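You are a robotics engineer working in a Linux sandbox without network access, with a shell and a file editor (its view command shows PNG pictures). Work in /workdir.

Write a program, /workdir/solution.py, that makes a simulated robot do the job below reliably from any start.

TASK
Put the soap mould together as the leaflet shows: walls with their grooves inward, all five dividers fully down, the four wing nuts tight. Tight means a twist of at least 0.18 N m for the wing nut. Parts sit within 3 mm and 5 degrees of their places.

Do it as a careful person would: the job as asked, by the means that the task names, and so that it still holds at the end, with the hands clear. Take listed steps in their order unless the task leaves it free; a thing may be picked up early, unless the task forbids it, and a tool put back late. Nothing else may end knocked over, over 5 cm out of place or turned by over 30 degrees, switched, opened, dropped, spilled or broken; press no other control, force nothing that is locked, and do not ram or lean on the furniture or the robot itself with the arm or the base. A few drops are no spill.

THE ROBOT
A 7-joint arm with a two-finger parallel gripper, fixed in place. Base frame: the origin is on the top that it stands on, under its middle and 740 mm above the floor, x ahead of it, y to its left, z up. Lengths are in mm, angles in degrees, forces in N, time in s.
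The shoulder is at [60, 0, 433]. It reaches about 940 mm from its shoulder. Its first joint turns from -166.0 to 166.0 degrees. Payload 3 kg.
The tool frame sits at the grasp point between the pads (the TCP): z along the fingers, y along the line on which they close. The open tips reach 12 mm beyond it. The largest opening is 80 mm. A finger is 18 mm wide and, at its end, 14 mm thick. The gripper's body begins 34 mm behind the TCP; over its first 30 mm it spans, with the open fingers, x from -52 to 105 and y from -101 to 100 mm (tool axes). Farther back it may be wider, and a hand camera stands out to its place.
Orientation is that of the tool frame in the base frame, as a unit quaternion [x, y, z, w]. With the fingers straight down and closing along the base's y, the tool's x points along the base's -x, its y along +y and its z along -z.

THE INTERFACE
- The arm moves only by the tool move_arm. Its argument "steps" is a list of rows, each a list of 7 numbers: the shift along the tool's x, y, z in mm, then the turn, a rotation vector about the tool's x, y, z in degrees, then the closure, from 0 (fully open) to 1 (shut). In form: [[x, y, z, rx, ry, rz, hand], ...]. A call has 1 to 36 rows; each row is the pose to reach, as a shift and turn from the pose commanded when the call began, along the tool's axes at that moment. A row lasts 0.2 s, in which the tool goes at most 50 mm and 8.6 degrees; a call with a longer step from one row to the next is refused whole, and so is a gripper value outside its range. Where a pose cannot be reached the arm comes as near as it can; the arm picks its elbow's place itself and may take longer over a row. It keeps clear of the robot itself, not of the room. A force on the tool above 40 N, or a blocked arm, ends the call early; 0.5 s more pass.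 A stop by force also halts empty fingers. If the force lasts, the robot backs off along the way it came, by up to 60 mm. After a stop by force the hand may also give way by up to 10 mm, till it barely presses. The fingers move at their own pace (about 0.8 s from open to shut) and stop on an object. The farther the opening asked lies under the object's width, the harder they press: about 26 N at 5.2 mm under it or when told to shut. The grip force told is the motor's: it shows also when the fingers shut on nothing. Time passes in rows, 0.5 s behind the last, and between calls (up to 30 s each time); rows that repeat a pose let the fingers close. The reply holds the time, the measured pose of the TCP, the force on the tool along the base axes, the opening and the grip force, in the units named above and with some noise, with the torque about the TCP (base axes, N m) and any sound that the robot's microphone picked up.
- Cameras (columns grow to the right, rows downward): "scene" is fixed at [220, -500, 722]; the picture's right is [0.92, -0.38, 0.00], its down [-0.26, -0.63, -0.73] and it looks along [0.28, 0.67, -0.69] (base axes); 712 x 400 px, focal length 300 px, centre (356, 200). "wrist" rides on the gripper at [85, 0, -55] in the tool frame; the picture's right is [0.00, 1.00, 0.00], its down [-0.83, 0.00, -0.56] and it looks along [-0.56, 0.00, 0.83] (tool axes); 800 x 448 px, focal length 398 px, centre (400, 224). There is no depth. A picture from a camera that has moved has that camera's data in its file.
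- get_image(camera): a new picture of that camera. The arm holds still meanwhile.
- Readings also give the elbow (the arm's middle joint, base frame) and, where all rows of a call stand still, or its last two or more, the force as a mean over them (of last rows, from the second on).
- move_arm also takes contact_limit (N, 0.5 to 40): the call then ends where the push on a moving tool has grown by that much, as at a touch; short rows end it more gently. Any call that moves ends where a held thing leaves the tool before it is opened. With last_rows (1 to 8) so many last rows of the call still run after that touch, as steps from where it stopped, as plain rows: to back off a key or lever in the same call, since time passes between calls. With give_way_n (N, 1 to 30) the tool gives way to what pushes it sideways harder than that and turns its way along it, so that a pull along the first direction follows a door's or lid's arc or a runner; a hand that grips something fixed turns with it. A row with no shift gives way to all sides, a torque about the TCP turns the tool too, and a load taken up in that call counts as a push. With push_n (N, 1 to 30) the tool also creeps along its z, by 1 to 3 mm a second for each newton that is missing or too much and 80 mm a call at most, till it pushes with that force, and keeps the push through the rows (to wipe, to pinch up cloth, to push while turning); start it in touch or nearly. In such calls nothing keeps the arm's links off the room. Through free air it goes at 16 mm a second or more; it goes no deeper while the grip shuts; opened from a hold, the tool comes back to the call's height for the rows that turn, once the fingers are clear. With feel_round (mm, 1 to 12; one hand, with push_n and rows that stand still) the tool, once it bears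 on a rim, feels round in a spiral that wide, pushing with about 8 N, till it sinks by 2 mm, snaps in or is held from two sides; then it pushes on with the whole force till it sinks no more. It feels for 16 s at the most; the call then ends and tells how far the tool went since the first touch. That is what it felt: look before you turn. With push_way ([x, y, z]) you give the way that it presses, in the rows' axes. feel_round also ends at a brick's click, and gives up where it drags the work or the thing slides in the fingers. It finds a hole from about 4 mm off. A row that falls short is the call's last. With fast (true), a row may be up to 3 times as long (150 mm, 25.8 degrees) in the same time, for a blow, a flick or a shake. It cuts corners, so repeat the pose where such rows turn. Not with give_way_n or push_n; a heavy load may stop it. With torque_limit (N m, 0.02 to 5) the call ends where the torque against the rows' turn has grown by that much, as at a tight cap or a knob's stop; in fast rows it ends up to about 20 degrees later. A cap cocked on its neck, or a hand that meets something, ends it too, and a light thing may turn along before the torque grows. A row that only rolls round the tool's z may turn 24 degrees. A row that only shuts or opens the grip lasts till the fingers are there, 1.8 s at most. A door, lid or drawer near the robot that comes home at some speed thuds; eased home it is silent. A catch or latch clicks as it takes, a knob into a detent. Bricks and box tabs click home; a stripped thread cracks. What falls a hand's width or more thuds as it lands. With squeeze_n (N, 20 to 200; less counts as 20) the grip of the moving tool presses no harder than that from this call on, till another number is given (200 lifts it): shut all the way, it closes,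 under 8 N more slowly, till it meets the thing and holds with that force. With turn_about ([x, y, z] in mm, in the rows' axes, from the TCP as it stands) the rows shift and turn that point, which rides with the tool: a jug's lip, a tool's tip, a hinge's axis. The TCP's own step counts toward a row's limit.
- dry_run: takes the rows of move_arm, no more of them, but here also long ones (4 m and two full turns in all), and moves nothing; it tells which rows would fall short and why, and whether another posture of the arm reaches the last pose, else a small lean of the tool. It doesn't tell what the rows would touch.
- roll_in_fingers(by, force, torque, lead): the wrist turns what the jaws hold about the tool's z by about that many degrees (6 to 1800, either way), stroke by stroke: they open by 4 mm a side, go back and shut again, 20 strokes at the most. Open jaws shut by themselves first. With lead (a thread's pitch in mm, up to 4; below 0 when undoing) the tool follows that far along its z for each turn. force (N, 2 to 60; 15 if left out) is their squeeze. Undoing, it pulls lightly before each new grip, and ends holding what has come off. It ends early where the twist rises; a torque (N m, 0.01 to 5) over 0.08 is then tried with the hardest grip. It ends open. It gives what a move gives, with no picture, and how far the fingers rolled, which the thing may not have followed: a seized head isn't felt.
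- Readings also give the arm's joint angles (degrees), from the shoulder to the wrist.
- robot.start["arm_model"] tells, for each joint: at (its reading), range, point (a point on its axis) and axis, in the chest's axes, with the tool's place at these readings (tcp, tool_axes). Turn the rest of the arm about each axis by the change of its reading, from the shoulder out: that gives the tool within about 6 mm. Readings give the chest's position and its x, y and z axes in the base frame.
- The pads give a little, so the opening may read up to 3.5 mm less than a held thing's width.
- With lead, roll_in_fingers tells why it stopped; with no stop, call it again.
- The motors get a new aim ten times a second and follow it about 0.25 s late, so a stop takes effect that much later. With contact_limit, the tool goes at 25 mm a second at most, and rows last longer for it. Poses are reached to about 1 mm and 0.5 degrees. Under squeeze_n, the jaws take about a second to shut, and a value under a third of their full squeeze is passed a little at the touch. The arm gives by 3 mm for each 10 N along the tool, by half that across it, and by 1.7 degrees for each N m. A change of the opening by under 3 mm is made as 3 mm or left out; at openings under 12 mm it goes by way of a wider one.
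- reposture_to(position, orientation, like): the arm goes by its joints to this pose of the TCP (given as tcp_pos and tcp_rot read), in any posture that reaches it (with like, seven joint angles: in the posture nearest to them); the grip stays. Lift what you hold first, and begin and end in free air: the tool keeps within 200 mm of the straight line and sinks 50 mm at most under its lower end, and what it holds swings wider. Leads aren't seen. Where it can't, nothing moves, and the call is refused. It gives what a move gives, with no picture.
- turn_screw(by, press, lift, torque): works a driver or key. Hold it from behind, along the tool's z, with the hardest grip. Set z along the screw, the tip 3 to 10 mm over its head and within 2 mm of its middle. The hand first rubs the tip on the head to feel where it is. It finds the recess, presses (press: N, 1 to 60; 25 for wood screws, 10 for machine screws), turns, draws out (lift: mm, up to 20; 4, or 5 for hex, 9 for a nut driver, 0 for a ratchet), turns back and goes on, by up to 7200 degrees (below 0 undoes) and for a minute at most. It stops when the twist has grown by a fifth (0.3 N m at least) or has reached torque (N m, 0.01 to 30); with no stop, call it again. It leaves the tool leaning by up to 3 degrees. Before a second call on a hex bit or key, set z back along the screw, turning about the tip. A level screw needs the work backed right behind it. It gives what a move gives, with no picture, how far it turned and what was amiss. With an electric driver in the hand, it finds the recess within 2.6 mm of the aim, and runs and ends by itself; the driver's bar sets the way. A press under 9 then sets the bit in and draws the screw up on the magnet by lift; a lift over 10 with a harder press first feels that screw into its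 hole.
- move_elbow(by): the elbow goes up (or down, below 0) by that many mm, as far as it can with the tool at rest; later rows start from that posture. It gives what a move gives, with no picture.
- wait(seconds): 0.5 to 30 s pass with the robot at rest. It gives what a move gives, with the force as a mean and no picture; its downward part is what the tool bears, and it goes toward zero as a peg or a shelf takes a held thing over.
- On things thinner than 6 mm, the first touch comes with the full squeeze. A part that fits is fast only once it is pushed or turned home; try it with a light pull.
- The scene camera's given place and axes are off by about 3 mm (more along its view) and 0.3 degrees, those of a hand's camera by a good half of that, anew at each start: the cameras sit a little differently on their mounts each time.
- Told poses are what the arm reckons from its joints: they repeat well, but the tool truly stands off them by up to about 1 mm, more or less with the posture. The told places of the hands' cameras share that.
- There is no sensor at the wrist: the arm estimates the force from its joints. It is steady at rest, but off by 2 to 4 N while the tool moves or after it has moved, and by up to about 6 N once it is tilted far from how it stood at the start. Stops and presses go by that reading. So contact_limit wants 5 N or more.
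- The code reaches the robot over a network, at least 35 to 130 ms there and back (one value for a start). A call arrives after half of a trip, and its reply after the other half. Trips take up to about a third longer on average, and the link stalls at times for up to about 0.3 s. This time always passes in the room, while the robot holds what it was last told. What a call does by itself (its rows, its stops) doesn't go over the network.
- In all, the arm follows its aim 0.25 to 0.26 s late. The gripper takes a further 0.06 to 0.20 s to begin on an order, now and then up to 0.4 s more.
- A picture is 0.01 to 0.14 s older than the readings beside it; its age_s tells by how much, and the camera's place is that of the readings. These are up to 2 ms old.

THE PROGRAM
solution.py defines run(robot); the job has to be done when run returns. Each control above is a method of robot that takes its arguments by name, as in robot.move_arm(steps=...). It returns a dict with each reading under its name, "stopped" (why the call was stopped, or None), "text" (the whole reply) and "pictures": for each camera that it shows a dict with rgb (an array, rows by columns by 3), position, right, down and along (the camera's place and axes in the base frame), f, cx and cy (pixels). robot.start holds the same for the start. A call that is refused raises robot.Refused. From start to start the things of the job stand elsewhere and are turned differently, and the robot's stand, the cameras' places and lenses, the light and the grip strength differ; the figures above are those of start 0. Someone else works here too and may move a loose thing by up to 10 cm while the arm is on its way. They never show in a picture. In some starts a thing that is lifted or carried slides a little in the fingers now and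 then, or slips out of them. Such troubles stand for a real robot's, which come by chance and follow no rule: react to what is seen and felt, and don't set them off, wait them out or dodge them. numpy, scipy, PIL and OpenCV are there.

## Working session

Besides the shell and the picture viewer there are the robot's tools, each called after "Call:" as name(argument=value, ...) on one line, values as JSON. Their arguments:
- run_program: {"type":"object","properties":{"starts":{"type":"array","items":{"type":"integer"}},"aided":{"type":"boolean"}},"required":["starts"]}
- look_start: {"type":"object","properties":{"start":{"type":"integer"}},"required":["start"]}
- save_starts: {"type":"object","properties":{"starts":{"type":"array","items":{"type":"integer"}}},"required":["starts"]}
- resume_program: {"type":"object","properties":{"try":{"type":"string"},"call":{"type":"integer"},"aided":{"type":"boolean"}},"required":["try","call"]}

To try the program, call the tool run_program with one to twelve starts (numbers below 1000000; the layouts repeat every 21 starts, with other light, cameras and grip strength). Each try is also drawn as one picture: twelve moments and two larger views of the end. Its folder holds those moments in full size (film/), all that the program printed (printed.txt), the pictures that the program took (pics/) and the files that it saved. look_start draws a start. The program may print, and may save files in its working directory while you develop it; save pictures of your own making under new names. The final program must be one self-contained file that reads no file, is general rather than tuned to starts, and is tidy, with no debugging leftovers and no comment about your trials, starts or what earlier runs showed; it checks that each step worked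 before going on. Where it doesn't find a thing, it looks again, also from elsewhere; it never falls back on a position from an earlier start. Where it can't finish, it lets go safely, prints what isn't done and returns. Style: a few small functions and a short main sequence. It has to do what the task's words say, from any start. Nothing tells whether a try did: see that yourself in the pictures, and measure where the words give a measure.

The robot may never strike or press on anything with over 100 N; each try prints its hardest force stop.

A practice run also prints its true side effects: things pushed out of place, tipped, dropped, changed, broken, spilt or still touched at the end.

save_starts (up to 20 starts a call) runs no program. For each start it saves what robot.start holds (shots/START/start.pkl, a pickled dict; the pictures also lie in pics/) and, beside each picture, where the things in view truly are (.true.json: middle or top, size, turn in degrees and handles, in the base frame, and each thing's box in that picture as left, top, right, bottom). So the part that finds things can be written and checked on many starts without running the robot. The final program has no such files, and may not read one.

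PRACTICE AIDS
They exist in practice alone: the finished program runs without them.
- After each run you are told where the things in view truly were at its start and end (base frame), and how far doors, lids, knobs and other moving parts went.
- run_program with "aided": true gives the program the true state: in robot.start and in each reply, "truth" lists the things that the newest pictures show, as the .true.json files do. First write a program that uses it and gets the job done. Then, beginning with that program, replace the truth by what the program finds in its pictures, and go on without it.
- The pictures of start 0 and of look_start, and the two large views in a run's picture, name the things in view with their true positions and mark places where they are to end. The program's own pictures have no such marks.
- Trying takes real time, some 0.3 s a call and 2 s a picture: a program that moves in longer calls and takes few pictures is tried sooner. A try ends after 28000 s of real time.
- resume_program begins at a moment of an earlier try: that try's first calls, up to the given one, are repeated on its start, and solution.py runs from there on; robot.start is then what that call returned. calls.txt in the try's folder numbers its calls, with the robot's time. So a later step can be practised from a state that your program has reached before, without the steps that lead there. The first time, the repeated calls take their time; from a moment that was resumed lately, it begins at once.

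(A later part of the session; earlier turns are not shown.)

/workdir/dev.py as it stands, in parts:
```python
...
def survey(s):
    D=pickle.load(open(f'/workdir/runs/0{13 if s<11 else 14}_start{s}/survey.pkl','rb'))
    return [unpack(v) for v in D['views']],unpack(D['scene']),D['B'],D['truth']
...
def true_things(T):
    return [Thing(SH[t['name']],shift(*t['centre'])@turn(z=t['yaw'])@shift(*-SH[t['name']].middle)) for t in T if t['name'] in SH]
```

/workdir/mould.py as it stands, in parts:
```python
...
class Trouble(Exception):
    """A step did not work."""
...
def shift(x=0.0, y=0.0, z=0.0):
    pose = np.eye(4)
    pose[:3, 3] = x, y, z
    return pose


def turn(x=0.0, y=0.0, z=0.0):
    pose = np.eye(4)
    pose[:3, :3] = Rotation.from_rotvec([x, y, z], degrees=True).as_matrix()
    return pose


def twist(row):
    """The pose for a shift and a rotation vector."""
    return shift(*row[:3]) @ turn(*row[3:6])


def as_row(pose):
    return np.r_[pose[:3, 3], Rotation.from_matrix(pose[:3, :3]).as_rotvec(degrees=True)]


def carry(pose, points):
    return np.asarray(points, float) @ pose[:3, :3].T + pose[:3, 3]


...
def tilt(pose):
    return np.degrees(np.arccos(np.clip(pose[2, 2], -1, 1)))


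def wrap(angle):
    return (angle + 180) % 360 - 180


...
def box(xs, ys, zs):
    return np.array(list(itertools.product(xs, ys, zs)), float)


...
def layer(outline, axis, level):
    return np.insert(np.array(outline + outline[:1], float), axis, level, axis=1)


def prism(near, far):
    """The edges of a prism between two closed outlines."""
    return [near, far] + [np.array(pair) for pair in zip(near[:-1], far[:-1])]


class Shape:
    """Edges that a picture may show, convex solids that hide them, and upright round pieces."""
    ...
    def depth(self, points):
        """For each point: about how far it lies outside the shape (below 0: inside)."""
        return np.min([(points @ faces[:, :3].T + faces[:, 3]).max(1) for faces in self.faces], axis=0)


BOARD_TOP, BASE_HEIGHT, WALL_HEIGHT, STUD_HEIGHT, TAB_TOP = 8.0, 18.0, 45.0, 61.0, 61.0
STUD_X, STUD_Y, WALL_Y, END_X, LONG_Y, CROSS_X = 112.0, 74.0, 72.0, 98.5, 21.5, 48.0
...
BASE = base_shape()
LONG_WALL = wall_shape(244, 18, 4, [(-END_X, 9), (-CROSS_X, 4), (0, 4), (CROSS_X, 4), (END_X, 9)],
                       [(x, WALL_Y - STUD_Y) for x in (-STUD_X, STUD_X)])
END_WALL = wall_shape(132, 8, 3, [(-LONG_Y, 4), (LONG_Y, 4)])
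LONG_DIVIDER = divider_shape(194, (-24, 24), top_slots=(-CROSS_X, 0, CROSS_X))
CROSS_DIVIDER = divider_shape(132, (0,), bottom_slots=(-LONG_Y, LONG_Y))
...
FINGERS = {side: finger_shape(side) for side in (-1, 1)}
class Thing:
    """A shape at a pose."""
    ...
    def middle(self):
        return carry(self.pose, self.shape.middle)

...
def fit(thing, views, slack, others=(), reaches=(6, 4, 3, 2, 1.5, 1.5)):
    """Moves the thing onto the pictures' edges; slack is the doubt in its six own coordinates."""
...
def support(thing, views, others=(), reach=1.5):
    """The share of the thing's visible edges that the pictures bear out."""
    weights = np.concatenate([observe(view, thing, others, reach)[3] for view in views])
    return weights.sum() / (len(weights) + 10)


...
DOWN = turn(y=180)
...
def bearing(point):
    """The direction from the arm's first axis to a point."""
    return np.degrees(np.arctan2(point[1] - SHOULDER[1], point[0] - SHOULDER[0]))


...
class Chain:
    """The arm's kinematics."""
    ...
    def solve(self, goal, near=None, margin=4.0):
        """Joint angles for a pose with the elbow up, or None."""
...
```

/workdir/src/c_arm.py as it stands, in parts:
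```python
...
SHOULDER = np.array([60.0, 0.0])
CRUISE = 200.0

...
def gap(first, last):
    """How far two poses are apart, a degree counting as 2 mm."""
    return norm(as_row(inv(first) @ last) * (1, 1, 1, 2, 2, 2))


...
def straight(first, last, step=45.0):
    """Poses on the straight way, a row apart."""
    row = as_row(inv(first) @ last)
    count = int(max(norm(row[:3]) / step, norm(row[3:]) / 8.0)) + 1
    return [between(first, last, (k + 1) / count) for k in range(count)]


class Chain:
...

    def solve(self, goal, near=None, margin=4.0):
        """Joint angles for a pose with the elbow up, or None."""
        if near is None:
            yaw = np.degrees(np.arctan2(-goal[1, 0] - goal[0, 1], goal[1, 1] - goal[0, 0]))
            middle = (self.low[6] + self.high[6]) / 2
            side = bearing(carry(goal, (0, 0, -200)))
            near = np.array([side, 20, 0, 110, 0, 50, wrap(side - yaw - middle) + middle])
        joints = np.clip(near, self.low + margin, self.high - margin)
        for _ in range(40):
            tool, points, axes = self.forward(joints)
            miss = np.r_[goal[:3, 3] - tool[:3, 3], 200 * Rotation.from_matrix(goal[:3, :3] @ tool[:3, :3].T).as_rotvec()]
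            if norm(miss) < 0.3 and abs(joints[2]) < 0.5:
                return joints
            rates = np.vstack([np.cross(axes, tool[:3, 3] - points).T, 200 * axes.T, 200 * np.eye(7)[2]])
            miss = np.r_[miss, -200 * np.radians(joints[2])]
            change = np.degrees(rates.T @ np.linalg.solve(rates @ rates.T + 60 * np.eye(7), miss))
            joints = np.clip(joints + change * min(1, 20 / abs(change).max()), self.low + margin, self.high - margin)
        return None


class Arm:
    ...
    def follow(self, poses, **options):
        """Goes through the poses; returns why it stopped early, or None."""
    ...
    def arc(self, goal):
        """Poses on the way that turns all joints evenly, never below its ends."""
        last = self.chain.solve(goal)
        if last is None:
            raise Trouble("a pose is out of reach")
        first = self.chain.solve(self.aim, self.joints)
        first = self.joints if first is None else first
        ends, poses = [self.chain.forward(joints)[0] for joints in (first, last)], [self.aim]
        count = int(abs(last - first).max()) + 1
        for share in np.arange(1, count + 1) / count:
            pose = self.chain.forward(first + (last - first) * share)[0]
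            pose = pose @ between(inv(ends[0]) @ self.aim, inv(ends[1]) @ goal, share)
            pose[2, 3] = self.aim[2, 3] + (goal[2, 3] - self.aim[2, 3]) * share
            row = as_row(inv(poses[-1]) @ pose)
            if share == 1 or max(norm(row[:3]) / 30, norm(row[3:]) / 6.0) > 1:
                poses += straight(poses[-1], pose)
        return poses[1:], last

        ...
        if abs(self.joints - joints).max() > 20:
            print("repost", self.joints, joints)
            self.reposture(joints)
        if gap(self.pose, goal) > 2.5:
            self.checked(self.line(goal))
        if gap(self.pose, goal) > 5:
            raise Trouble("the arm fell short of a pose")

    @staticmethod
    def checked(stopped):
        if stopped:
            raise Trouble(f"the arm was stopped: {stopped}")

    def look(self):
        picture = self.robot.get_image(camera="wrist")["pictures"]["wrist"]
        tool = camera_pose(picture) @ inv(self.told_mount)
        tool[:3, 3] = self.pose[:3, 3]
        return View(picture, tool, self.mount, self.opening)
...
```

```bash
cd /workdir && cat solution.py && cat t13.py && cat t12.py && cat plot.py && cat summ2.py && ls runs | tail -5 && ls runs/014_start11
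```

```text
import sys; sys.path.insert(0,'/workdir')
from dev import *
def run(robot):
    a=Arm(robot); B=frame_from(robot.start['truth']); yaw=heading(B); out={'views':[],'B':B,'truth':list(robot.start['truth'])}
    get=robot.get_image
    class R:
        def __getattr__(s,n): return getattr(robot,n)
        def get_image(s,**k):
            r=robot.get_image(**k); out['truth']+=r['truth']; return r
    a.robot=R()
    a.line(lifted(a.pose,400))
    az=bearing(a.pose[:3,3])
    def shoot(target,d,y,lean,cr):
        try: a.travel(a.facing(target,d,y,lean),cr); out['views'].append(pack(a.look()))
        except Trouble as e: print('!!',target,y,e,a.joints)
    shoot((60+440*np.cos(np.radians(az)),440*np.sin(np.radians(az)),0),540,az,0,380)
    p=robot.get_image(camera='scene')['pictures']['scene']; out['scene']=pack(View(p,camera_pose(p),np.eye(4),None))
    for x,y,yw,lean in ((-220,0,0,0),(-60,110,0,0),(130,0,0,10),(300,90,0,25)):
        shoot(carry(B,(x,y,0)),480,yaw+yw,lean,380)
    for x,y,yw,lean in ((150,120,0,20),(60,100,180,15),(20,120,90,0),(-120,120,90,25),(-60,90,-60,10)):
        shoot(carry(B,(x,y,0)),270,yaw+yw,lean,190)
    out['truth']=list({(t['name'],tuple(t['centre'])):t for t in out['truth']}.values())
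    pickle.dump(out,open('survey.pkl','wb'))
from dev import *
def sheet_shape(L):
    return Shape([layer([(-210,0),(210,0),(210,L),(-210,L)],1,0)],[box((-210,210),(0.2,1),(0,L))],spacing=6)
for s in (11,14,8,20,13,6):
    V,S,B,T=survey(s); b=Thing(BASE,B.copy()); calibrate(V,[b],[(5,5,.3,.05,.05,2)])
    x=[t for t in T if t['name']=='leaflet'][0]; F=shift(*x['centre'][:2],0)@turn(z=x['yaw']); best=[]
    for L,lean in ((280,20),(290,24),(297,27),(310,31)):
        t=Thing(sheet_shape(L),F@shift(0,-96,0)@turn(x=-lean)); sc=fit(t,V[:5],(3,8,3,4,1,1),reaches=(12,8,6,4,3,2)); best.append((sc,L,t))
    sc,L,t=max(best,key=lambda a:a[0])
    c=carry(inv(B)@t.pose,[(-210,0,0),(210,0,0),(-210,0,L),(210,0,L)])+(0,0,26)
    print(s,'%.2f'%sc,L,'lean %.1f'%tilt(t.pose),c.round().tolist())
for s in range(21):
    V,S,B,T=survey(s); x=[t for t in T if t['name']=='leaflet'][0]; F=inv(B)@shift(*x['centre'][:2],0)@turn(z=x['yaw'])
    c=carry(F,[(210,-96,0),(-210,-96,0)])[:,:2]; print(s,c.round().tolist(),[round(np.interp(u,c[:,0],c[:,1])) for u in (-255,-112,0,112)],end=' | ' if s%2==0 else '\n')
ims=[]
for s in (0,3,4,15,11,7):
    V,S,B,T=survey(s); g,m=plan_views([V[1]],np.array([150,0]),250,100,1.0); im=m[0][0][...,::-1].astype(np.uint8).copy()
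    for k in range(0,500,50): cv2.putText(im,str(k-100),(k,12),0,.35,(0,0,255)); cv2.putText(im,str(k-250),(0,k),0,.35,(0,0,255)); im[::6,k]=im[k,::6]=(0,0,255)
    ims.append(im)
sheet(ims,3)
from dev import *
ims=[]
M.NUT_RESTS[:]=[turn(x=t)@turn(z=r) for t in (125,142) for r in range(-90,91,30)]
for s in (0,7,14,19):
    V,S,B,T=survey(s); b=Thing(BASE,B.copy()); calibrate(V,[b],[(5,5,.3,.05,.05,2)])
    O=true_things(T)+[b]
    for x in T:
        if x['name']=='wing nut' and x['tilt']>135:
            p=np.array(x['centre'],float); n,sup=fit_nut(p,V[1:],O)
            c=carry(n.pose,NUT.corners)
            print(s,'%.2f'%sup,(n.middle-p).round(1),'tilt %.0f'%tilt(n.pose),'roll %.0f'%np.degrees(np.arcsin(n.pose[2,0])),'z row',n.pose[2,:3],'low',c[:,2].min().round(1),'in mould',(inv(B)@n.pose)[:3].round(2).tolist())
            vs=sorted([v for v in V if v.clear(p[None],O)[0]],key=lambda v:norm(v.camera[:3,3]-p))[:3]
            for v in vs:
                ims+=[overlay(v,[n],4,280)]; px=v.project(n.middle)
                ims+=[cv2.resize(cv2.getRectSubPix(v.rgb.astype(np.uint8)[...,::-1].copy(),(70,70),tuple(map(float,px))),(280,280),interpolation=cv2.INTER_CUBIC)]
            while len(ims)%6: ims.append(ims[0]*0)
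sheet(ims,6)
import numpy as np,cv2
def plot(series,name='/workdir/pics/a.png',w=1400,h=130):
    ims=[]
    for label,ys in series:
        ys=np.atleast_2d(ys); im=np.full((h,w,3),255,np.uint8); lo,hi=ys.min(),ys.max()+1e-9
        for y,c in zip(ys,((0,0,0),(0,0,255),(255,0,0),(0,160,0))):
            p=np.c_[np.linspace(90,w-5,len(y)),(h-8)-(y-lo)/(hi-lo)*(h-16)].astype(np.int32)
            cv2.polylines(im,[p],False,c,1,cv2.LINE_AA)
            for q in p: cv2.circle(im,tuple(q),2,c,-1)
        cv2.putText(im,'%.2f'%hi,(0,12),0,.45,0); cv2.putText(im,'%.2f'%lo,(0,h-4),0,.45,0); cv2.putText(im,label,(0,h//2),0,.5,0); im[-1]=128
        ims.append(im)
    cv2.imwrite(name,np.vstack(ims))
def scatter(sets,name='/workdir/pics/a.png',s=400,cols=4):
    ims=[]
    for label,P,r in sets:
        im=np.full((s,s,3),255,np.uint8)
        for i,p in enumerate(P): cv2.circle(im,(int(s/2+p[0]/r*s/2),int(s/2-p[1]/r*s/2)),2,(0,0,255) if i<len(P)/2 else (255,0,0),-1)
        cv2.putText(im,label+' +-%g'%r,(4,14),0,.5,0); im[-1]=im[:,-1]=128; im[s//2,::4]=im[::4,s//2]=128; ims.append(im)
    while len(ims)%cols: ims.append(ims[0]*0)
    cv2.imwrite(name,np.vstack([np.hstack(ims[i:i+cols]) for i in range(0,len(ims),cols)]))
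import json,pickle,sys,numpy as np
for s in range(int(sys.argv[1]),int(sys.argv[2])):
    d=pickle.load(open(f'shots/{s}/start.pkl','rb'))
    T={}
    for c in ('scene','wrist'):
        for t in json.load(open(f'shots/{s}/pics/000_{c}.true.json'))['things']:
            T[(t['name'],tuple(t['centre']) if 'centre' in t else str(t))]=t
    ts=[T[k] for k in sorted(T)]
    ld=[t for t in ts if t['name']=='long divider']; cd=[t for t in ts if t['name']=='cross divider']
    yaw=(ld[0]['yaw']+90) if ld else (cd[0]['yaw']+180)
    R=np.array([[np.cos(np.radians(yaw)),-np.sin(np.radians(yaw))],[np.sin(np.radians(yaw)),np.cos(np.radians(yaw))]])
    b=[t for t in ts if t['name']=='mould base']
    if b: o=np.array(b[0]['centre'][:2])
    elif len(ld)==2: o=np.mean([t['centre'][:2] for t in ld],0)-R@[195.5,30]
    else: o=np.mean([t['centre'][:2] for t in cd],0)-R@[-255,61]
    print('==',s,'base',o.round(),'yaw',yaw,'tcp',d['tcp_pos'],'cam',d['pictures']['scene']['position'],d['pictures']['scene']['f'])
    for t in ts:
        if t['name'] in('long wall','wing nut','leaflet') or t['name'] not in ('cross divider','long divider','end wall','mould base','soap mould board'):
            l=R.T@(np.array(t['centre'][:2])-o)
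            print('   ',t['name'],l.round(),t['centre'][2],'yaw',(t['yaw']-yaw+180)%360-180,'tilt',t['tilt'],'r',round(np.hypot(t['centre'][0]-60,t['centre'][1])))
    print('    others',[(t['name'][:5],(R.T@(np.array(t['centre'][:2])-o)).round().astype(int).tolist()) for t in ts if t['name'] in ('cross divider','long divider','end wall')])
014_start17
014_start18
014_start19
014_start20
015_start11
calls.txt
film
film.png
pics
printed.txt
solution.py
survey.pkl
```

View /workdir/runs/015_start11/pics/000_scene.png

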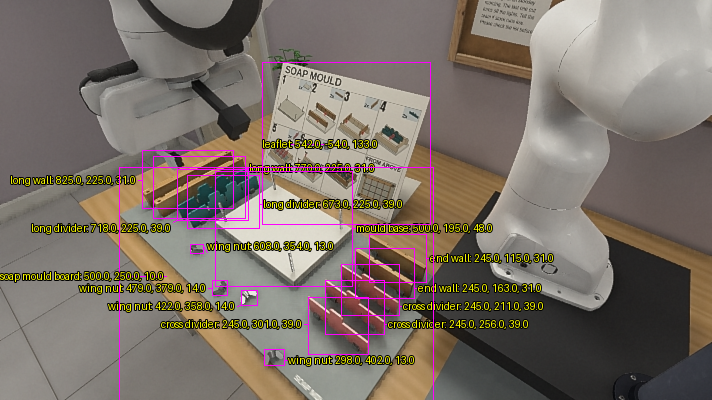

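```bash
cd /workdir && python3 summ2.py 0 21 | grep -v others | cut -c1-110 | awk '{printf "%s |", $0; if ($0 ~ /^==/) printf "\n"}' | sed 's/==/\n==/g; s/   */ /g; s/wing nut/N/g; s/long wall/W/g; s/tilt /t/g; s/yaw /y/g' | cut -c1-420
```

```text
== 0 base [ 500. -105.] y0.0 tcp [514.7, 157.1, 308.3] cam [ 220. -500. 722.] 299.7 |
 W [270. 30.] 31.0 y-90.0 t0 r 714 | W [374. 89.] 29.0 y123.0 t5 r 814 | N [-135. 163.] 13.0 y-124.0 t117 r 310 | N [-98. 127.] 14.0 y172.0 t99 r 343 | N [ 95. 168.] 13.0 y-171.0 t117 r 539 |
== 1 base [ 527. -180.] y-45.0 tcp [316.0, -358.5, 271.6] cam [220. 500. 562.1] 258.3 |
 leaflet [ -33. -295.] 133.0 y169.0 t0 r 434 | W [270. 30.] 31.0 y-90.0 t0 r 764 | W [334. -18.] 31.0 y81.0 t0 r 812 | N [-26. 163.] 13.0 y-29.0 t117 r 566 | N [174. 194.] 14.0 y-31.0 t99 r 746 | N [228. 167.] 14.0 y-177.0 t99 r 779 |
== 2 base [ 500. -105.] y0.0 tcp [447.3, 138.8, 297.5] cam [ 220. -500. 722.] 225.5 |
 W [276. 71.] 31.0 y-83.0 t0 r 717 | W [400. 110.] 13.0 y79.0 t95 r 840 | N [-61. 139.] 13.0 y-115.0 t117 r 381 | N [ 10. 180.] 14.0 y83.0 t99 r 456 | N [140. 182.] 13.0 y102.0 t117 r 585 | N [207. 176.] 13.0 y-121.0 t117 r 651 |
== 3 base [ 492. -215.] y-45.0 tcp [493.1, -189.8, 301.3] cam [220. 500. 562.1] 291.3 |
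 leaflet [ 6. -310.] 133.0 y171.0 t0 r 489 | W [262. -59.] 31.0 y-90.0 t0 r 726 | W [375. 45.] 29.0 y128.0 t5 r 856 | N [-94. 111.] 13.0 y3.0 t117 r 449 | N [145. 152.] 14.0 y-136.0 t99 r 675 | N [ 91. 228.] 6.0 y73.0 t93 r 668 | N [243. 148.] 13.0 y-74.0 t117 r 763 |
== 4 base [499. 279.] y45.0 tcp [236.8, 423.5, 260.3] cam [400. 500. 562.] 232.3 |
 W [269. 30.] 31.0 y-90.0 t0 r 782 | W [346. 63.] 31.0 y-68.0 t0 r 855 | N [-103. 133.] 13.0 y15.0 t117 r 405 | N [ 11. 190.] 13.0 y-28.0 t117 r 525 | N [ 69. 175.] 14.0 y-103.0 t99 r 580 | N [206. 180.] 14.0 y65.0 t99 r 717 |
== 5 base [550. -55.] y0.0 tcp [483.8, 281.4, 278.2] cam [400. 650. 562.1] 272.3 |
 W [270. 30.] 31.0 y-90.0 t0 r 760 | W [359. -24.] 31.0 y71.0 t0 r 853 | N [-131. 158.] 13.0 y-52.0 t117 r 373 | N [ 5. 165.] 13.0 y92.0 t117 r 507 | N [102. 163.] 14.0 y75.0 t99 r 602 | N [164. 194.] 14.0 y131.0 t99 r 669 |
== 6 base [550. -55.] y0.0 tcp [362.9, 354.1, 356.5] cam [ 50. 500. 562.1] 312.1 |
 W [270. 30.] 31.0 y-90.0 t0 r 760 | W [359. 14.] 31.0 y-73.0 t0 r 850 | N [-122. 181.] 13.0 y-48.0 t117 r 389 | N [-32. 231.] 6.0 y178.0 t99 r 491 | N [-22. 121.] 13.0 y36.0 t117 r 473 | N [101. 189.] 14.0 y-56.0 t99 r 606 |
== 7 base [550. 195.] y0.0 tcp [175.0, 368.8, 317.9] cam [400. 650. 561.5] 276.9 |
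 W [270. 30.] 31.0 y-90.0 t0 r 793 | W [325. 30.] 31.0 y-90.0 t0 r 845 | N [-67. 193.] 14.0 y18.0 t99 r 574 | N [ -1. 203.] 13.0 y80.0 t117 r 630 | N [ 16. 144.] 14.0 y104.0 t99 r 609 | N [ 32. 212.] 12.0 y-115.0 t142 r 662 |
== 8 base [500. 195.] y0.0 tcp [243.2, 497.9, 301.1] cam [400. 650. 562.1] 288.7 |
 W [270. 30.] 31.0 y-90.0 t0 r 745 | W [353. 50.] 31.0 y104.0 t0 r 830 | N [-114. 128.] 13.0 y32.0 t117 r 459 | N [-103. 174.] 14.0 y-162.0 t99 r 500 | N [ 17. 196.] 13.0 y-177.0 t117 r 601 | N [100. 124.] 14.0 y161.0 t99 r 627 |
== 9 base [500. 195.] y0.0 tcp [421.4, 240.6, 359.2] cam [400. 500. 722.1] 251.6 |
 leaflet [ -60. -282.] 133.0 y-179.0 t0 r 390 | W [270. 30.] 31.0 y-90.0 t0 r 745 | W [325. 123.] 31.0 y98.0 t0 r 828 | N [-140. 208.] 14.0 y46.0 t99 r 502 | N [-29. 136.] 13.0 y-115.0 t117 r 528 | N [-16. 223.] 7.0 y10.0 t91 r 595 | N [119. 149.] 13.0 y108.0 t117 r 656 |
== 10 base [500. 195.] y0.0 tcp [481.3, -61.3, 309.7] cam [220. 500. 722.1] 255.4 |
 leaflet [ -21. -336.] 133.0 y173.0 t0 r 442 | W [270. 30.] 31.0 y-90.0 t0 r 745 | W [350. 49.] 31.0 y-84.0 t0 r 827 | N [-37. 205.] 14.0 y2.0 t99 r 568 | N [-15. 117.] 14.0 y11.0 t99 r 527 | N [ 63. 207.] 13.0 y-166.0 t118 r 644 | N [127. 185.] 13.0 y-46.0 t117 r 683 |
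== 11 base [500. 195.] y0.0 tcp [458.5, 320.8, 318.3] cam [ 50. 500. 561.6] 323.4 |
 leaflet [ 42. -249.] 133.0 y-174.0 t0 r 485 | W [270. 30.] 31.0 y-90.0 t0 r 745 | W [325. 30.] 31.0 y-90.0 t0 r 797 | N [-202. 207.] 13.0 y-123.0 t125 r 467 | N [-78. 163.] 14.0 y-96.0 t99 r 509 | N [-21. 184.] 14.0 y109.0 t99 r 565 | N [108. 159.] 13.0 y1.0 t117 r 652 |
== 12 base [550. 145.] y0.0 tcp [453.7, -171.9, 339.8] cam [ 50. 500. 561.6] 214.5 |
 leaflet [ -63. -278.] 133.0 y-176.0 t0 r 447 | W [274. 52.] 31.0 y90.0 t0 r 789 | W [325. 30.] 31.0 y-90.0 t0 r 834 | N [-131. 181.] 14.0 y147.0 t99 r 485 | N [-40. 151.] 13.0 y97.0 t117 r 539 | N [ 73. 181.] 13.0 y-62.0 t117 r 651 | N [226. 176.] 14.0 y-11.0 t99 r 785 |
== 13 base [500. 195.] y0.0 tcp [454.4, 326.9, 300.5] cam [ 50. 500. 562.1] 315.8 |
 W [270. 30.] 31.0 y-90.0 t0 r 745 | W [357. 1.] 31.0 y-73.0 t0 r 821 | N [-98. 193.] 14.0 y80.0 t99 r 517 | N [ 26. 197.] 13.0 y177.0 t117 r 609 | N [ 28. 149.] 14.0 y-94.0 t99 r 581 | N [ 79. 202.] 13.0 y-43.0 t117 r 653 |
== 14 base [550. 145.] y0.0 tcp [472.1, -110.8, 286.3] cam [400. 500. 562.] 290.3 |
 leaflet [ -60. -259.] 133.0 y-174.0 t0 r 445 | W [289. 91.] 31.0 y91.0 t0 r 814 | W [353. 15.] 31.0 y93.0 t0 r 858 | N [-160. 187.] 14.0 y100.0 t99 r 468 | N [-100. 212.] 12.0 y-136.0 t142 r 529 | N [-51. 124.] 14.0 y-17.0 t99 r 515 | N [150. 178.] 13.0 y0.0 t117 r 717 |
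== 15 base [ 279. -428.] y-45.0 tcp [196.1, -431.1, 301.1] cam [ 400. -650. 562.] 265.5 |
 leaflet [ 22. -329.] 133.0 y-177.0 t0 r 676 | W [270. 31.] 31.0 y-90.0 t0 r 737 | W [371. 103.] 30.0 y-121.0 t6 r 829 | N [-55. 195.] 14.0 y86.0 t99 r 405 | N [-15. 163.] 13.0 y-138.0 t117 r 443 | N [ 45. 179.] 13.0 y-99.0 t117 r 503 | N [159. 176.] 14.0 y177.0 t99 r 617 |
== 16 base [ 527. -180.] y-45.0 tcp [483.4, 39.7, 334.7] cam [ 50. 650. 722.1] 300.8 |
 W [318. -44.] 31.0 y-88.0 t0 r 792 | W [270. 30.] 31.0 y-90.0 t0 r 764 | N [-156. 165.] 13.0 y179.0 t117 r 475 | N [ 91. 168.] 14.0 y3.0 t99 r 662 | N [103. 214.] 12.0 y106.0 t142 r 698 | N [144. 183.] 14.0 y8.0 t99 r 714 |
== 17 base [550. 145.] y0.0 tcp [229.7, 429.4, 327.8] cam [400. 500. 722.] 313.8 |
 W [270. 30.] 31.0 y-90.0 t0 r 780 | W [349. 27.] 31.0 y91.0 t0 r 856 | N [-89. 210.] 13.0 y-56.0 t120 r 536 | N [-56. 144.] 14.0 y-55.0 t99 r 521 | N [-37. 211.] 12.0 y-106.0 t142 r 576 | N [143. 155.] 13.0 y88.0 t117 r 700 |
== 18 base [550. 245.] y0.0 tcp [512.1, -72.1, 357.4] cam [400. 650. 722.1] 214.5 |
 leaflet [ -10. -305.] 133.0 y-166.0 t0 r 484 | W [256. 5.] 31.0 y-87.0 t0 r 787 | W [331. -5.] 31.0 y-96.0 t0 r 855 | N [-156. 106.] 14.0 y-60.0 t99 r 485 | N [-155. 222.] 10.0 y126.0 t119 r 575 | N [-21. 206.] 13.0 y155.0 t119 r 651 | N [ 79. 177.] 13.0 y-10.0 t117 r 708 |
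== 19 base [550. -55.] y0.0 tcp [494.0, 183.6, 318.9] cam [220. 500. 562.] 214.5 |
 W [270. 30.] 31.0 y-90.0 t0 r 760 | W [369. 43.] 30.0 y-116.0 t7 r 859 | N [-21. 121.] 13.0 y-140.0 t117 r 474 | N [ -7. 215.] 12.0 y-93.0 t140 r 509 | N [ 65. 171.] 14.0 y115.0 t99 r 567 | N [161. 187.] 14.0 y172.0 t99 r 664 |
== 20 base [550. 145.] y0.0 tcp [527.9, 5.4, 340.3] cam [400. 650. 562.] 317.4 |
 leaflet [ -51. -297.] 133.0 y164.0 t0 r 465 | W [270. 30.] 31.0 y-90.0 t0 r 780 | W [351. 27.] 31.0 y71.0 t0 r 858 | N [-218. 203.] 14.0 y-84.0 t99 r 442 | N [-136. 184.] 14.0 y86.0 t99 r 483 | N [106. 195.] 13.0 y-150.0 t117 r 686 | N [204. 161.] 13.0 y66.0 t117 r 758 |
```

```bash
cd /workdir && cat > src/e_bench.py <<'EOF'


# ---------------------------------------------------------------- what stands where

def block(xs, ys, zs):
    """The edges and the solid of a box."""
    rim = [(xs[0], ys[0]), (xs[1], ys[0]), (xs[1], ys[1]), (xs[0], ys[1])]
    return prism(layer(rim, 2, zs[0]), layer(rim, 2, zs[1])), box(xs, ys, zs)


def blocks(*boxes, spacing=8.0):
    lines, solids = zip(*[block(*sides) for sides in boxes])
    return Shape(sum(lines, []), solids, spacing=spacing)


HAND = blocks(((-22, 22), (-101, 101), (-110, -34)), ((-52, -22), (-18, 18), (-80, -42)),
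              ((72, 106), (-21, 21), (-82, -48)), ((22, 72), (-15, 15), (-90, -56)),
              ((-45, 45), (-45, 45), (-250, -100)), ((-30, 30), (-90, 0), (-150, -110)))
PLINTH = Thing(blocks(((-150, 152), (-140, 220), (0, 102)), ((-100, 135), (-95, 95), (100, 400)), spacing=12), np.eye(4))
LEAFLET = blocks(((-290, 290), (-200, 0), (0, 320)), spacing=12)


class Kind:
    """A sort of part: its seats on the base, the spots (x, z) to grip it by, and the height where it enters."""

    def __init__(self, name, shape, hue, thickness, entry, seats, spots, symmetric=False):
        self.name, self.shape, self.hue, self.thickness, self.entry = name, shape, hue, thickness, entry
        self.seats, self.spots, self.symmetric = seats, spots, symmetric


KINDS = [
    Kind("long wall", LONG_WALL, 35, 18, STUD_HEIGHT, [turn(z=yaw) @ shift(y=-WALL_Y) for yaw in (0, 180)],
         [(x, z) for x in (0, 24, -24, 48, -48, 72, -72) for z in (35, 40)]),
    Kind("end wall", END_WALL, 35, 8, WALL_HEIGHT, [turn(z=yaw) @ shift(y=-END_X) for yaw in (90, -90)],
         [(x, 37) for x in (0, 15, -15, 35, -35)]),
    Kind("long divider", LONG_DIVIDER, 187, 3, WALL_HEIGHT, [shift(y=y) for y in (-LONG_Y, LONG_Y)],
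         [(0, 37), (24, 50), (-24, 50), (68, 37), (-68, 37)], symmetric=True),
    Kind("cross divider", CROSS_DIVIDER, 358, 3, WALL_HEIGHT, [shift(x) @ turn(z=90) for x in (0, CROSS_X, -CROSS_X)],
         [(0, 50), (43, 37), (-43, 37)], symmetric=True),
]


def distance(first, second):
    """About how far two things are apart."""
    relative = inv(second.pose) @ first.pose
    return min(second.shape.depth(carry(relative, np.vstack([first.shape.points, first.shape.corners]))).min(),
               first.shape.depth(carry(inv(relative), np.vstack([second.shape.points, second.shape.corners]))).min())


def near(first, second, margin):
    """Do the things' bounding boxes come within margin of each other?"""
    a, b = carry(first.pose, first.shape.corners), carry(second.pose, second.shape.corners)
    return (a.min(0) < b.max(0) + margin).all() and (b.min(0) < a.max(0) + margin).all()


class Bench:
    """The base, the parts on it and the loose ones."""

    def __init__(self, arm):
        self.arm, self.base, self.seated, self.loose, self.leaflet = arm, None, [], [], []

    @property
    def mould(self):
        return [self.base] + [Thing(shape, self.base.pose @ pose) for shape, pose in self.seated]

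    @property
    def things(self):
        return self.mould + self.loose

    def room(self, tool, opening, but=None, margin=15):
        """How far the hand stays from everything; its fingers may touch the thing given as but."""
        fingers = [Thing(FINGERS[side], tool @ shift(y=side * opening / 2)) for side in (-1, 1)]
        hand, gaps = Thing(HAND, tool), [margin]
        gaps.append(carry(tool, HAND.corners)[:, 2].min() - BOARD_TOP)
        for piece, thing in itertools.product([hand] + fingers, self.things + self.leaflet + [PLINTH]):
            if (piece is hand or thing is not but) and near(piece, thing, margin):
                gaps.append(distance(piece, thing))
        return min(gaps)

    def refit_mould(self, views, held=(), slack=(2, 2, 0.5, 0.05, 0.05, 1)):
        """Fits the base with all that is seated on it; returns its support."""
        whole = Thing(Assembly([(BASE, np.eye(4))] + self.seated), self.base.pose)
        score = fit(whole, views, slack, self.loose + list(held))
        self.base.pose = whole.pose
        return score


class Assembly:
    """Shapes at poses, taken as one shape."""

    def __init__(self, members):
        self.members = members
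        self.corners = np.vstack([carry(pose, shape.corners) for shape, pose in members])

    def outline(self, eye):
        outlines = [(shape.outline(carry(inv(pose), eye)), pose) for shape, pose in self.members]
        return (np.vstack([carry(pose, points) for (points, _), pose in outlines]),
                np.vstack([tangents @ pose[:3, :3].T for (_, tangents), pose in outlines]))

    def hides(self, points, eye, skin=0.15):
        hidden = np.zeros(len(points), bool)
        for shape, pose in self.members:
            hidden[~hidden] = shape.hides(carry(inv(pose), points[~hidden]), carry(inv(pose), eye), skin)
        return hidden
EOF
cat > src/f_parts.py <<'EOF'


# ---------------------------------------------------------------- walls and dividers

class Grasp:
    """A way to take a part: the tool's pose on it, and how far closing the jaws tips the part over."""

    def __init__(self, kind, spot, flip, pitch, tip):
        self.grip = shift(spot[0], 0, spot[1]) @ turn(z=flip) @ DOWN @ turn(y=pitch)
        edge = shift(y=-np.sign(tip) * kind.thickness / 2)
        self.tipped = edge @ turn(x=tip) @ inv(edge)
        self.opening = kind.thickness + 16 + 1.3 * abs(tip)
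        self.cost = abs(spot[0]) / 20 + abs(pitch) / 8 + abs(tip) / 4 + kind.spots.index(spot) / 50

    def tool(self, part):
        return part.pose @ self.tipped @ self.grip


def reachable(arm, tool, rise):
    joints = arm.chain.solve(tool)
    return joints is not None and arm.chain.solve(shift(z=rise) @ tool, joints) is not None


def plan_grasp(bench, kind, part, seats):
    """The simplest grasp that the arm reaches with room to spare, at the part and at a seat."""
    tips = (0, 10, -10, 15, -15, 20, -20, 25, -25, 30, -30) if kind.shape is LONG_WALL else (0,)
    grasps = [Grasp(kind, *how) for how in itertools.product(kind.spots, (0, 180), (0, 10, -10, 20, -20), tips)]
    seats = seats + [seat @ turn(z=180) for seat in seats if kind.symmetric]
    for grasp in sorted(grasps, key=lambda grasp: grasp.cost):
        tool = grasp.tool(part)
        if reachable(bench.arm, tool, 90) and bench.room(tool, grasp.opening, part) > 4:
            for seat in seats:
                placed = bench.base.pose @ seat @ grasp.grip
                if reachable(bench.arm, placed, 90) and bench.room(placed, kind.thickness + 12) > 3:
                    return grasp, seat
    raise Trouble(f"no way to grip the {kind.name}")
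EOF
cat > t14.py <<'EOF'
from dev import *
class A: pass
for s in range(21):
    V,S,B,T=survey(s); st=pickle.load(open(f'shots/{s}/start.pkl','rb'))
    a=A(); a.chain=Chain(st); b=Bench(a); b.base=Thing(BASE,B); b.loose=true_things([t for t in T if t.get('tilt',0)<30])
    b.leaflet=[Thing(LEAFLET,B@shift(0,-135,-26)@turn(x=29.5))]
    out=[];t0=time.time()
    for k in KINDS:
        seats=list(k.seats)
        for p in sorted([p for p in b.loose if p.shape is k.shape],key=lambda p:norm(p.middle[:2]-B[:2,3])):
            try:
                g,seat=plan_grasp(b,k,p,seats if k.shape is LONG_WALL else seats[:1]); seats=[x for x in seats if norm(x[:3,3]-seat[:3,3])>1]
                r=as_row(g.tipped); out.append('%s x%d z%d p%d t%d rm%d'%(k.name[0]+k.name.split()[1][0],g.grip[0,3],g.grip[2,3],180-tilt(g.grip),r[3],b.room(g.tool(p),g.opening,p)) if g.cost else '.')
                b.seated.append((k.shape,seat))
            except Trouble as e: out.append('FAIL '+k.name)
            b.loose.remove(p)
    print(s,'%.1fs'%(time.time()-t0),' | '.join(out))
EOF
python3 t14.py
```

```text
0 1.2s . | lw x0 z40 p0 t-9 rm15 | ew x15 z37 p9 t0 rm6 | FAIL end wall | . | . | cd x-43 z37 p20 t0 rm14 | FAIL cross divider | FAIL cross divider
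1 2.2s . | lw x-48 z35 p0 t-9 rm7 | ew x-15 z37 p9 t0 rm9 | FAIL end wall | . | . | cd x0 z50 p9 t0 rm15 | . | .
2 1.0s . | ew x15 z37 p9 t0 rm6 | FAIL end wall | . | . | cd x-43 z37 p20 t0 rm14 | FAIL cross divider | FAIL cross divider
3 2.9s . | lw x24 z40 p0 t-20 rm15 | ew x0 z37 p20 t0 rm6 | FAIL end wall | . | . | cd x0 z50 p20 t0 rm14 | cd x0 z50 p9 t0 rm15 | .
4 7.0s . | lw x-72 z40 p20 t9 rm4 | ew x0 z37 p9 t0 rm7 | FAIL end wall | . | . | cd x-43 z37 p0 t0 rm10 | cd x0 z50 p20 t0 rm12 | cd x0 z50 p20 t0 rm12
5 2.8s . | lw x0 z40 p9 t-20 rm5 | ew x0 z37 p20 t0 rm6 | FAIL end wall | . | . | cd x-43 z37 p9 t0 rm13 | cd x-43 z37 p9 t0 rm13 | cd x0 z50 p20 t0 rm12
6 2.6s . | lw x0 z35 p9 t20 rm4 | ew x0 z37 p20 t0 rm6 | FAIL end wall | . | . | cd x-43 z37 p9 t0 rm13 | cd x-43 z37 p9 t0 rm13 | cd x0 z50 p20 t0 rm12
7 4.2s lw x0 z40 p9 t0 rm7 | lw x72 z40 p0 t14 rm4 | ew x0 z37 p9 t0 rm7 | FAIL end wall | . | . | . | . | .
8 1.0s . | lw x0 z35 p0 t-14 rm9 | ew x15 z37 p9 t0 rm10 | FAIL end wall | . | . | cd x0 z50 p9 t0 rm15 | . | .
9 1.1s . | lw x0 z40 p0 t-14 rm4 | ew x15 z37 p9 t0 rm10 | FAIL end wall | . | . | cd x0 z50 p9 t0 rm15 | . | .
10 1.0s . | lw x0 z35 p0 t14 rm7 | ew x15 z37 p9 t0 rm10 | FAIL end wall | . | . | cd x0 z50 p9 t0 rm15 | . | .
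11 0.9s . | lw x24 z40 p9 t0 rm9 | ew x15 z37 p9 t0 rm10 | FAIL end wall | . | . | cd x0 z50 p9 t0 rm15 | . | .
12 3.7s lw x0 z35 p9 t0 rm4 | lw x72 z40 p0 t9 rm12 | ew x-15 z37 p9 t0 rm10 | FAIL end wall | . | . | cd x0 z50 p9 t0 rm15 | . | .
13 0.9s . | lw x0 z40 p0 t9 rm15 | ew x15 z37 p9 t0 rm10 | FAIL end wall | . | . | cd x0 z50 p9 t0 rm15 | . | .
14 5.8s lw x24 z40 p0 t-9 rm11 | lw x-48 z40 p0 t-20 rm9 | ew x-15 z37 p9 t0 rm10 | FAIL end wall | . | . | cd x0 z50 p9 t0 rm15 | . | .
15 1.8s . | lw x0 z35 p0 t14 rm15 | ew x0 z37 p9 t0 rm7 | FAIL end wall | . | . | cd x-43 z37 p9 t0 rm13 | FAIL cross divider | FAIL cross divider
16 1.0s lw x0 z40 p0 t0 rm4 | lw x0 z35 p0 t9 rm8 | ew x-15 z37 p9 t0 rm9 | FAIL end wall | . | . | cd x0 z50 p9 t0 rm15 | . | .
17 6.9s . | lw x-72 z35 p0 t-20 rm6 | ew x-15 z37 p9 t0 rm10 | FAIL end wall | . | . | cd x0 z50 p9 t0 rm15 | . | .
18 4.9s lw x24 z35 p9 t0 rm4 | lw x72 z40 p0 t14 rm4 | . | FAIL end wall | . | . | . | . | .
19 4.2s . | lw x24 z35 p9 t20 rm5 | ew x0 z37 p20 t0 rm6 | FAIL end wall | . | . | cd x-43 z37 p9 t0 rm13 | cd x-43 z37 p9 t0 rm13 | cd x0 z50 p20 t0 rm12
20 10.9s . | FAIL long wall | ew x-15 z37 p9 t0 rm10 | FAIL end wall | . | . | cd x0 z50 p9 t0 rm15 | . | .
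```

```bash
cd /workdir && cat > t15.py <<'EOF'
from dev import *
st=pickle.load(open(f'shots/0/start.pkl','rb')); c=Chain(st); print(c.low,c.high)
for lean in (0,10,20,30):
  out=[]
  for z in (30,45,60,90,120,150,200,250,300):
    rs=[r for r in range(120,400,5) if c.solve(shift(60+r,0,z)@turn(y=lean)@DOWN,margin=2) is not None]
    out.append((z,rs[0]))
  print(lean,out,c.solve(shift(60+out[1][1],0,45)@turn(y=lean)@DOWN,margin=2))
for s in range(21):
    V,S,B,T=survey(s)
    print(s,[(t['name'][0],int(np.hypot(t['centre'][0]-60,t['centre'][1])),int(wrap(t['yaw']-bearing(t['centre'])+90)%180-90)) for t in sorted(T,key=lambda t:t['name']) if t['name'] in('end wall','cross divider')])
EOF
python3 t15.py
```

```text
[-164.  -99. -164.    6. -164.  -33. -209.] [164.  99. 164. 174. 164. 179. 119.]
0 [(30, 240), (45, 230), (60, 240), (90, 270), (120, 285), (150, 300), (200, 315), (250, 315), (300, 300)] [ -0.03  39.35  -0.   170.9   -0.   -30.24  -0.04]
10 [(30, 180), (45, 200), (60, 215), (90, 240), (120, 255), (150, 270), (200, 275), (250, 275), (300, 260)] [ -0.03  35.19   0.   171.71   0.02 -16.91  -0.05]
20 [(30, 150), (45, 165), (60, 180), (90, 205), (120, 220), (150, 230), (200, 240), (250, 235), (300, 220)] [ -0.01  33.27   0.   171.97   0.05  -5.25  -0.07]
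30 [(30, 120), (45, 125), (60, 140), (90, 165), (120, 180), (150, 190), (200, 200), (250, 195), (300, 180)] [  0.02  33.74  -0.   171.9    0.15   4.36  -0.14]
0 [('c', 205, 25), ('c', 190, 13), ('c', 185, 0), ('e', 230, 36), ('e', 261, 45)]
1 [('c', 298, -47), ('c', 332, -52), ('c', 368, -56), ('e', 264, -40), ('e', 236, -31)]
2 [('c', 205, 25), ('c', 190, 13), ('c', 185, 0), ('e', 230, 36), ('e', 261, 45)]
3 [('c', 263, -39), ('c', 294, -46), ('c', 328, -51), ('e', 236, -30), ('e', 215, -19)]
4 [('c', 270, 20), ('c', 257, 11), ('c', 252, 1), ('e', 291, 29), ('e', 317, 37)]
5 [('c', 238, 9), ('c', 235, -1), ('c', 240, -12), ('e', 250, 20), ('e', 271, 29)]
6 [('c', 238, 9), ('c', 235, -1), ('c', 240, -12), ('e', 250, 20), ('e', 271, 29)]
7 [('c', 315, -41), ('c', 347, -47), ('c', 381, -52), ('e', 285, -34), ('e', 261, -26)]
8 [('c', 280, -48), ('c', 315, -54), ('c', 353, -58), ('e', 246, -41), ('e', 217, -31)]
9 [('c', 280, -48), ('c', 315, -54), ('c', 353, -58), ('e', 246, -41), ('e', 217, -31)]
10 [('c', 280, -48), ('c', 315, -54), ('c', 353, -58), ('e', 246, -41), ('e', 217, -31)]
11 [('c', 280, -48), ('c', 315, -54), ('c', 353, -58), ('e', 246, -41), ('e', 217, -31)]
12 [('c', 284, -34), ('c', 312, -41), ('c', 343, -46), ('e', 260, -25), ('e', 243, -15)]
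13 [('c', 280, -48), ('c', 315, -54), ('c', 353, -58), ('e', 246, -41), ('e', 217, -31)]
14 [('c', 284, -34), ('c', 312, -41), ('c', 343, -46), ('e', 260, -25), ('e', 243, -15)]
15 [('c', 241, 33), ('c', 219, 23), ('c', 206, 11), ('e', 270, 41), ('e', 304, 48)]
16 [('c', 298, -47), ('c', 332, -52), ('c', 368, -56), ('e', 264, -40), ('e', 236, -31)]
17 [('c', 284, -34), ('c', 312, -41), ('c', 343, -46), ('e', 260, -25), ('e', 243, -15)]
18 [('c', 351, -48), ('c', 385, -52), ('c', 422, -56), ('e', 317, -42), ('e', 287, -35)]
19 [('c', 238, 9), ('c', 235, -1), ('c', 240, -12), ('e', 250, 20), ('e', 271, 29)]
20 [('c', 284, -34), ('c', 312, -41), ('c', 343, -46), ('e', 260, -25), ('e', 243, -15)]
```

```bash
cd /workdir && python3 - <<'EOF'
import re
p='src/c_arm.py'; s=open(p).read()
s=s.replace("CRUISE = 200.0","CRUISE = 135.0")
s=s.replace("""            pose[2, 3] = self.aim[2, 3] + (goal[2, 3] - self.aim[2, 3]) * share
""","""            pose[2, 3] = self.aim[2, 3] + (goal[2, 3] - self.aim[2, 3]) * share + hop * np.sin(np.pi * share)
""")
s=s.replace("""        count = int(abs(last - first).max()) + 1
""","""        count, hop = int(abs(last - first).max()) + 1, min(20, gap(self.aim, goal) / 15)
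""")
s=s.replace("""    @staticmethod
    def checked""","""    def settle(self, goal, reach=0.0, tolerance=0.35):
        \"\"\"Comes to goal afresh until points reach mm along the tool's x are that close to their places.\"\"\"
        for attempt in range(12):
            jog = goal @ twist(np.array([1.3, 1.4, 0, 0.6, 0.7, 0.8]) * np.cos(attempt * np.arange(2, 8))) @ shift(z=-2)
            self.checked(self.follow(straight(self.aim, jog) + [goal]))
            ends = [(reach, 0, 35), (-reach, 0, 35)]
            if abs(carry(self.pose, ends) - carry(goal, ends))[:, :2].max() < tolerance * (1 + attempt / 12):
                break
        return attempt

    @staticmethod
    def checked""")
open(p,'w').write(s)
p='src/f_parts.py'; s=open(p).read()
s='''

# ---------------------------------------------------------------- walls and dividers

class Grasp:
    """A way to take a part: the tool's pose on it, and how far closing the jaws tips the part over."""

    def __init__(self, kind, spot, flip, pitch, tip):
        self.grip = shift(spot[0], 0, spot[1]) @ turn(z=flip) @ DOWN @ turn(y=pitch)
        edge = shift(y=-np.sign(tip) * kind.thickness / 2)
        self.tipped = edge @ turn(x=tip) @ inv(edge)
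        self.opening = kind.thickness + 16 + 1.2 * abs(tip)
        self.cost = abs(spot[0]) / 20 + abs(pitch) / 8 + abs(tip) / 5 + kind.spots.index(spot) / 50
        self.slant = 0

    def way(self, part):
        """The tool's poses from above the part down to it."""
        tool = part.pose @ self.tipped @ self.grip
        return [shift(*self.slant * part.pose[:2, 0], 110) @ tool, shift(z=18) @ tool, tool]


def reachable(arm, poses):
    joints = None
    for pose in poses:
        joints = arm.chain.solve(pose, joints, margin=3)
        if joints is None:
            return False
    return True


def plan_grasp(bench, kind, part, seats):
    """The simplest grasp, and a seat for it, that the arm reaches with room to spare."""
    tips = np.arange(-28, 29, 4) if kind.shape is LONG_WALL else (0,)
    grasps = [Grasp(kind, *how) for how in itertools.product(kind.spots, (0, 180), range(-30, 31, 6), tips)]
    seats = seats + [seat @ turn(z=180) for seat in seats if kind.symmetric]
    best = (np.inf, None, None)
    for grasp in sorted(grasps, key=lambda grasp: grasp.cost):
        if grasp.cost >= best[0]:
            break
        tool = grasp.way(part)[-1]
        if not bench.arm.chain.may_reach(tool):
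            continue
        room = bench.room(tool, grasp.opening, part)
        cost = grasp.cost + max(8 - room, 0) / 2
        if room < 1.5 or cost >= best[0]:
            continue
        outward = np.sign(part.pose[:2, 0] @ (tool[:2, 3] - SHOULDER))
        for grasp.slant in outward * np.array([0, 30, 55, 75]):
            if reachable(bench.arm, grasp.way(part)[::-1]):
                places = [(seat, bench.base.pose @ seat @ grasp.grip) for seat in seats]
                best = next(((cost, grasp, seat) for seat, place in places if bench.room(place, kind.thickness + 12) > 3
                             and reachable(bench.arm, [place, shift(z=80) @ place])), best)
                break
    if best[1] is None:
        raise Trouble(f"no way to grip the {kind.name}")
    return best[1:]
'''
open(p,'w').write(s)
p='src/c_arm.py'; s=open(p).read()
s=s.replace('''    def solve(self, goal''','''    def may_reach(self, goal):
        """A quick test: can the wrist's middle be near enough to the shoulder?"""
        away = carry(inv(goal), self.points[1] - self.axes[1] * (self.axes[1] @ (self.points[1] - self.points[0]))) + (0, 0, 210)
        return np.hypot(np.hypot(*away[:2]) - 88, away[2]) < 722

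    def solve(self, goal''')
open(p,'w').write(s)
s=open('t14.py').read().replace('-135','-148').replace("rm%d'","rm%d s%d'").replace("b.room(g.tool(p),g.opening,p))","b.room(g.way(p)[-1],g.opening,p),g.slant)").replace("if g.cost else","if g.cost or g.slant else").replace("180-tilt(g.grip),r[3]","round(180-tilt(g.grip)),round(r[3])")
open('t14.py','w').write(s)
EOF
python3 - <<'EOF'
import sys; sys.path.insert(0,'/workdir')
from dev import *
st=pickle.load(open(f'/workdir/shots/0/start.pkl','rb')); c=Chain(st); print(c.points,c.axes)
EOF
cd /workdir; python3 t14.py
```

```text
[[ 59.9   0.1 433.2]
 [ 59.9   0.1 433.2]
 [ 55.6  -1.3 749.2]
 [133.6  25.6 750.4]
 [431.3 128.4 515.7]
 [431.3 128.4 515.7]
 [514.5 157.1 408.7]] [[ 0.    0.    1.  ]
 [-0.31  0.95  0.  ]
 [-0.01 -0.    1.  ]
 [-0.33  0.95 -0.  ]
 [ 0.62  0.21 -0.75]
 [-0.33  0.95 -0.  ]
 [ 0.   -0.   -1.  ]]
0 2.4s . | lw x0 z35 p12 t-4 rm15 s0 | ew x-35 z37 p0 t0 rm9 s-55 | ew x0 z37 p0 t0 rm10 s-75 | . | . | cd x0 z50 p18 t0 rm14 s-55 | cd x0 z50 p24 t0 rm14 s-55 | cd x0 z50 p24 t0 rm15 s-55
1 1.0s . | lw x-24 z35 p6 t-4 rm8 s0 | ew x0 z37 p0 t0 rm10 s-55 | ew x0 z37 p6 t0 rm7 s-75 | . | . | cd x0 z50 p0 t0 rm15 s-30 | . | .
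2 1.9s . | ew x-35 z37 p0 t0 rm9 s-55 | ew x0 z37 p0 t0 rm10 s-75 | . | . | cd x0 z50 p18 t0 rm14 s-55 | cd x0 z50 p24 t0 rm10 s-55 | cd x0 z50 p24 t0 rm10 s-55
3 2.2s . | lw x24 z40 p0 t-20 rm15 s0 | ew x-15 z37 p6 t0 rm9 s-55 | ew x-35 z37 p6 t0 rm8 s-55 | . | . | cd x0 z50 p0 t0 rm15 s-75 | cd x0 z50 p0 t0 rm15 s-30 | .
4 1.5s . | lw x-72 z40 p18 t8 rm6 s0 | ew x0 z37 p0 t0 rm10 s-30 | . | . | . | cd x0 z50 p0 t0 rm15 s-55 | cd x0 z50 p6 t0 rm15 s-55 | cd x0 z50 p6 t0 rm9 s-55
5 1.2s . | lw x0 z40 p6 t-20 rm6 s0 | ew x0 z37 p0 t0 rm10 s-75 | ew x0 z37 p0 t0 rm10 s-55 | . | . | cd x0 z50 p12 t0 rm14 s-55 | cd x0 z50 p12 t0 rm14 s-55 | cd x0 z50 p12 t0 rm15 s-30
6 1.4s . | lw x-24 z40 p6 t16 rm7 s0 | ew x0 z37 p0 t0 rm10 s-75 | ew x0 z37 p0 t0 rm10 s-55 | . | . | cd x0 z50 p12 t0 rm14 s-55 | cd x0 z50 p12 t0 rm14 s-55 | cd x0 z50 p12 t0 rm15 s-30
7 1.5s lw x24 z40 p6 t0 rm10 s0 | lw x72 z40 p6 t12 rm6 s0 | ew x0 z37 p0 t0 rm10 s-30 | ew x0 z37 p0 t0 rm10 s-55 | . | . | . | . | .
8 1.5s . | lw x0 z35 p0 t-16 rm8 s0 | ew x-15 z37 p0 t0 rm10 s-75 | ew x0 z37 p12 t0 rm6 s-75 | . | . | cd x0 z50 p0 t0 rm15 s-55 | . | .
9 1.3s . | lw x0 z40 p6 t-12 rm6 s0 | ew x-15 z37 p0 t0 rm10 s-75 | ew x0 z37 p12 t0 rm6 s-75 | . | . | cd x0 z50 p0 t0 rm15 s-55 | . | .
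10 1.3s . | lw x0 z40 p0 t12 rm10 s0 | ew x-15 z37 p0 t0 rm10 s-75 | ew x0 z37 p12 t0 rm6 s-75 | . | . | cd x0 z50 p0 t0 rm15 s-55 | . | .
11 1.2s . | lw x0 z40 p0 t4 rm6 s0 | ew x-15 z37 p0 t0 rm10 s-75 | ew x0 z37 p12 t0 rm6 s-75 | . | . | cd x0 z50 p0 t0 rm15 s-55 | . | .
12 1.3s lw x0 z40 p6 t0 rm9 s0 | lw x72 z40 p0 t12 rm9 s0 | ew x0 z37 p0 t0 rm10 s-55 | ew x-15 z37 p0 t0 rm10 s-55 | . | . | cd x0 z50 p0 t0 rm15 s-55 | . | .
13 1.1s . | lw x0 z35 p0 t12 rm15 s0 | ew x-15 z37 p0 t0 rm10 s-75 | ew x0 z37 p12 t0 rm6 s-75 | . | . | cd x0 z50 p0 t0 rm15 s-55 | . | .
14 1.4s lw x0 z40 p0 t-8 rm3 s0 | lw x-48 z40 p0 t-20 rm9 s0 | ew x0 z37 p0 t0 rm10 s-55 | ew x-15 z37 p0 t0 rm10 s-55 | . | . | cd x0 z50 p0 t0 rm15 s-55 | . | .
15 1.6s lw x0 z40 p0 t0 rm6 s0 | lw x0 z35 p0 t16 rm15 s0 | ew x0 z37 p0 t0 rm10 s-55 | ew x0 z37 p0 t0 rm10 s-30 | . | . | cd x0 z50 p12 t0 rm15 s-55 | cd x0 z50 p18 t0 rm13 s-30 | cd x-43 z37 p6 t0 rm8 s-55
16 1.1s lw x0 z40 p0 t0 rm4 s0 | lw x0 z35 p0 t4 rm15 s0 | ew x0 z37 p0 t0 rm10 s-55 | ew x0 z37 p6 t0 rm7 s-75 | . | . | cd x0 z50 p0 t0 rm15 s-30 | . | .
17 1.3s . | lw x-72 z35 p0 t-20 rm6 s0 | ew x0 z37 p0 t0 rm10 s-55 | ew x-15 z37 p0 t0 rm10 s-55 | . | . | cd x0 z50 p0 t0 rm15 s-55 | . | .
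18 1.3s lw x48 z40 p0 t0 rm6 s0 | lw x72 z40 p6 t12 rm8 s0 | . | ew x0 z37 p0 t0 rm10 s-30 | . | . | . | . | .
19 1.4s . | lw x0 z40 p6 t24 rm10 s0 | ew x0 z37 p0 t0 rm10 s-75 | ew x0 z37 p0 t0 rm10 s-55 | . | . | cd x0 z50 p12 t0 rm14 s-55 | cd x0 z50 p12 t0 rm14 s-55 | cd x0 z50 p12 t0 rm15 s-30
20 2.0s . | lw x-72 z40 p12 t-8 rm2 s0 | ew x0 z37 p0 t0 rm10 s-55 | ew x-15 z37 p0 t0 rm10 s-55 | . | . | cd x0 z50 p0 t0 rm15 s-55 | . | .
```

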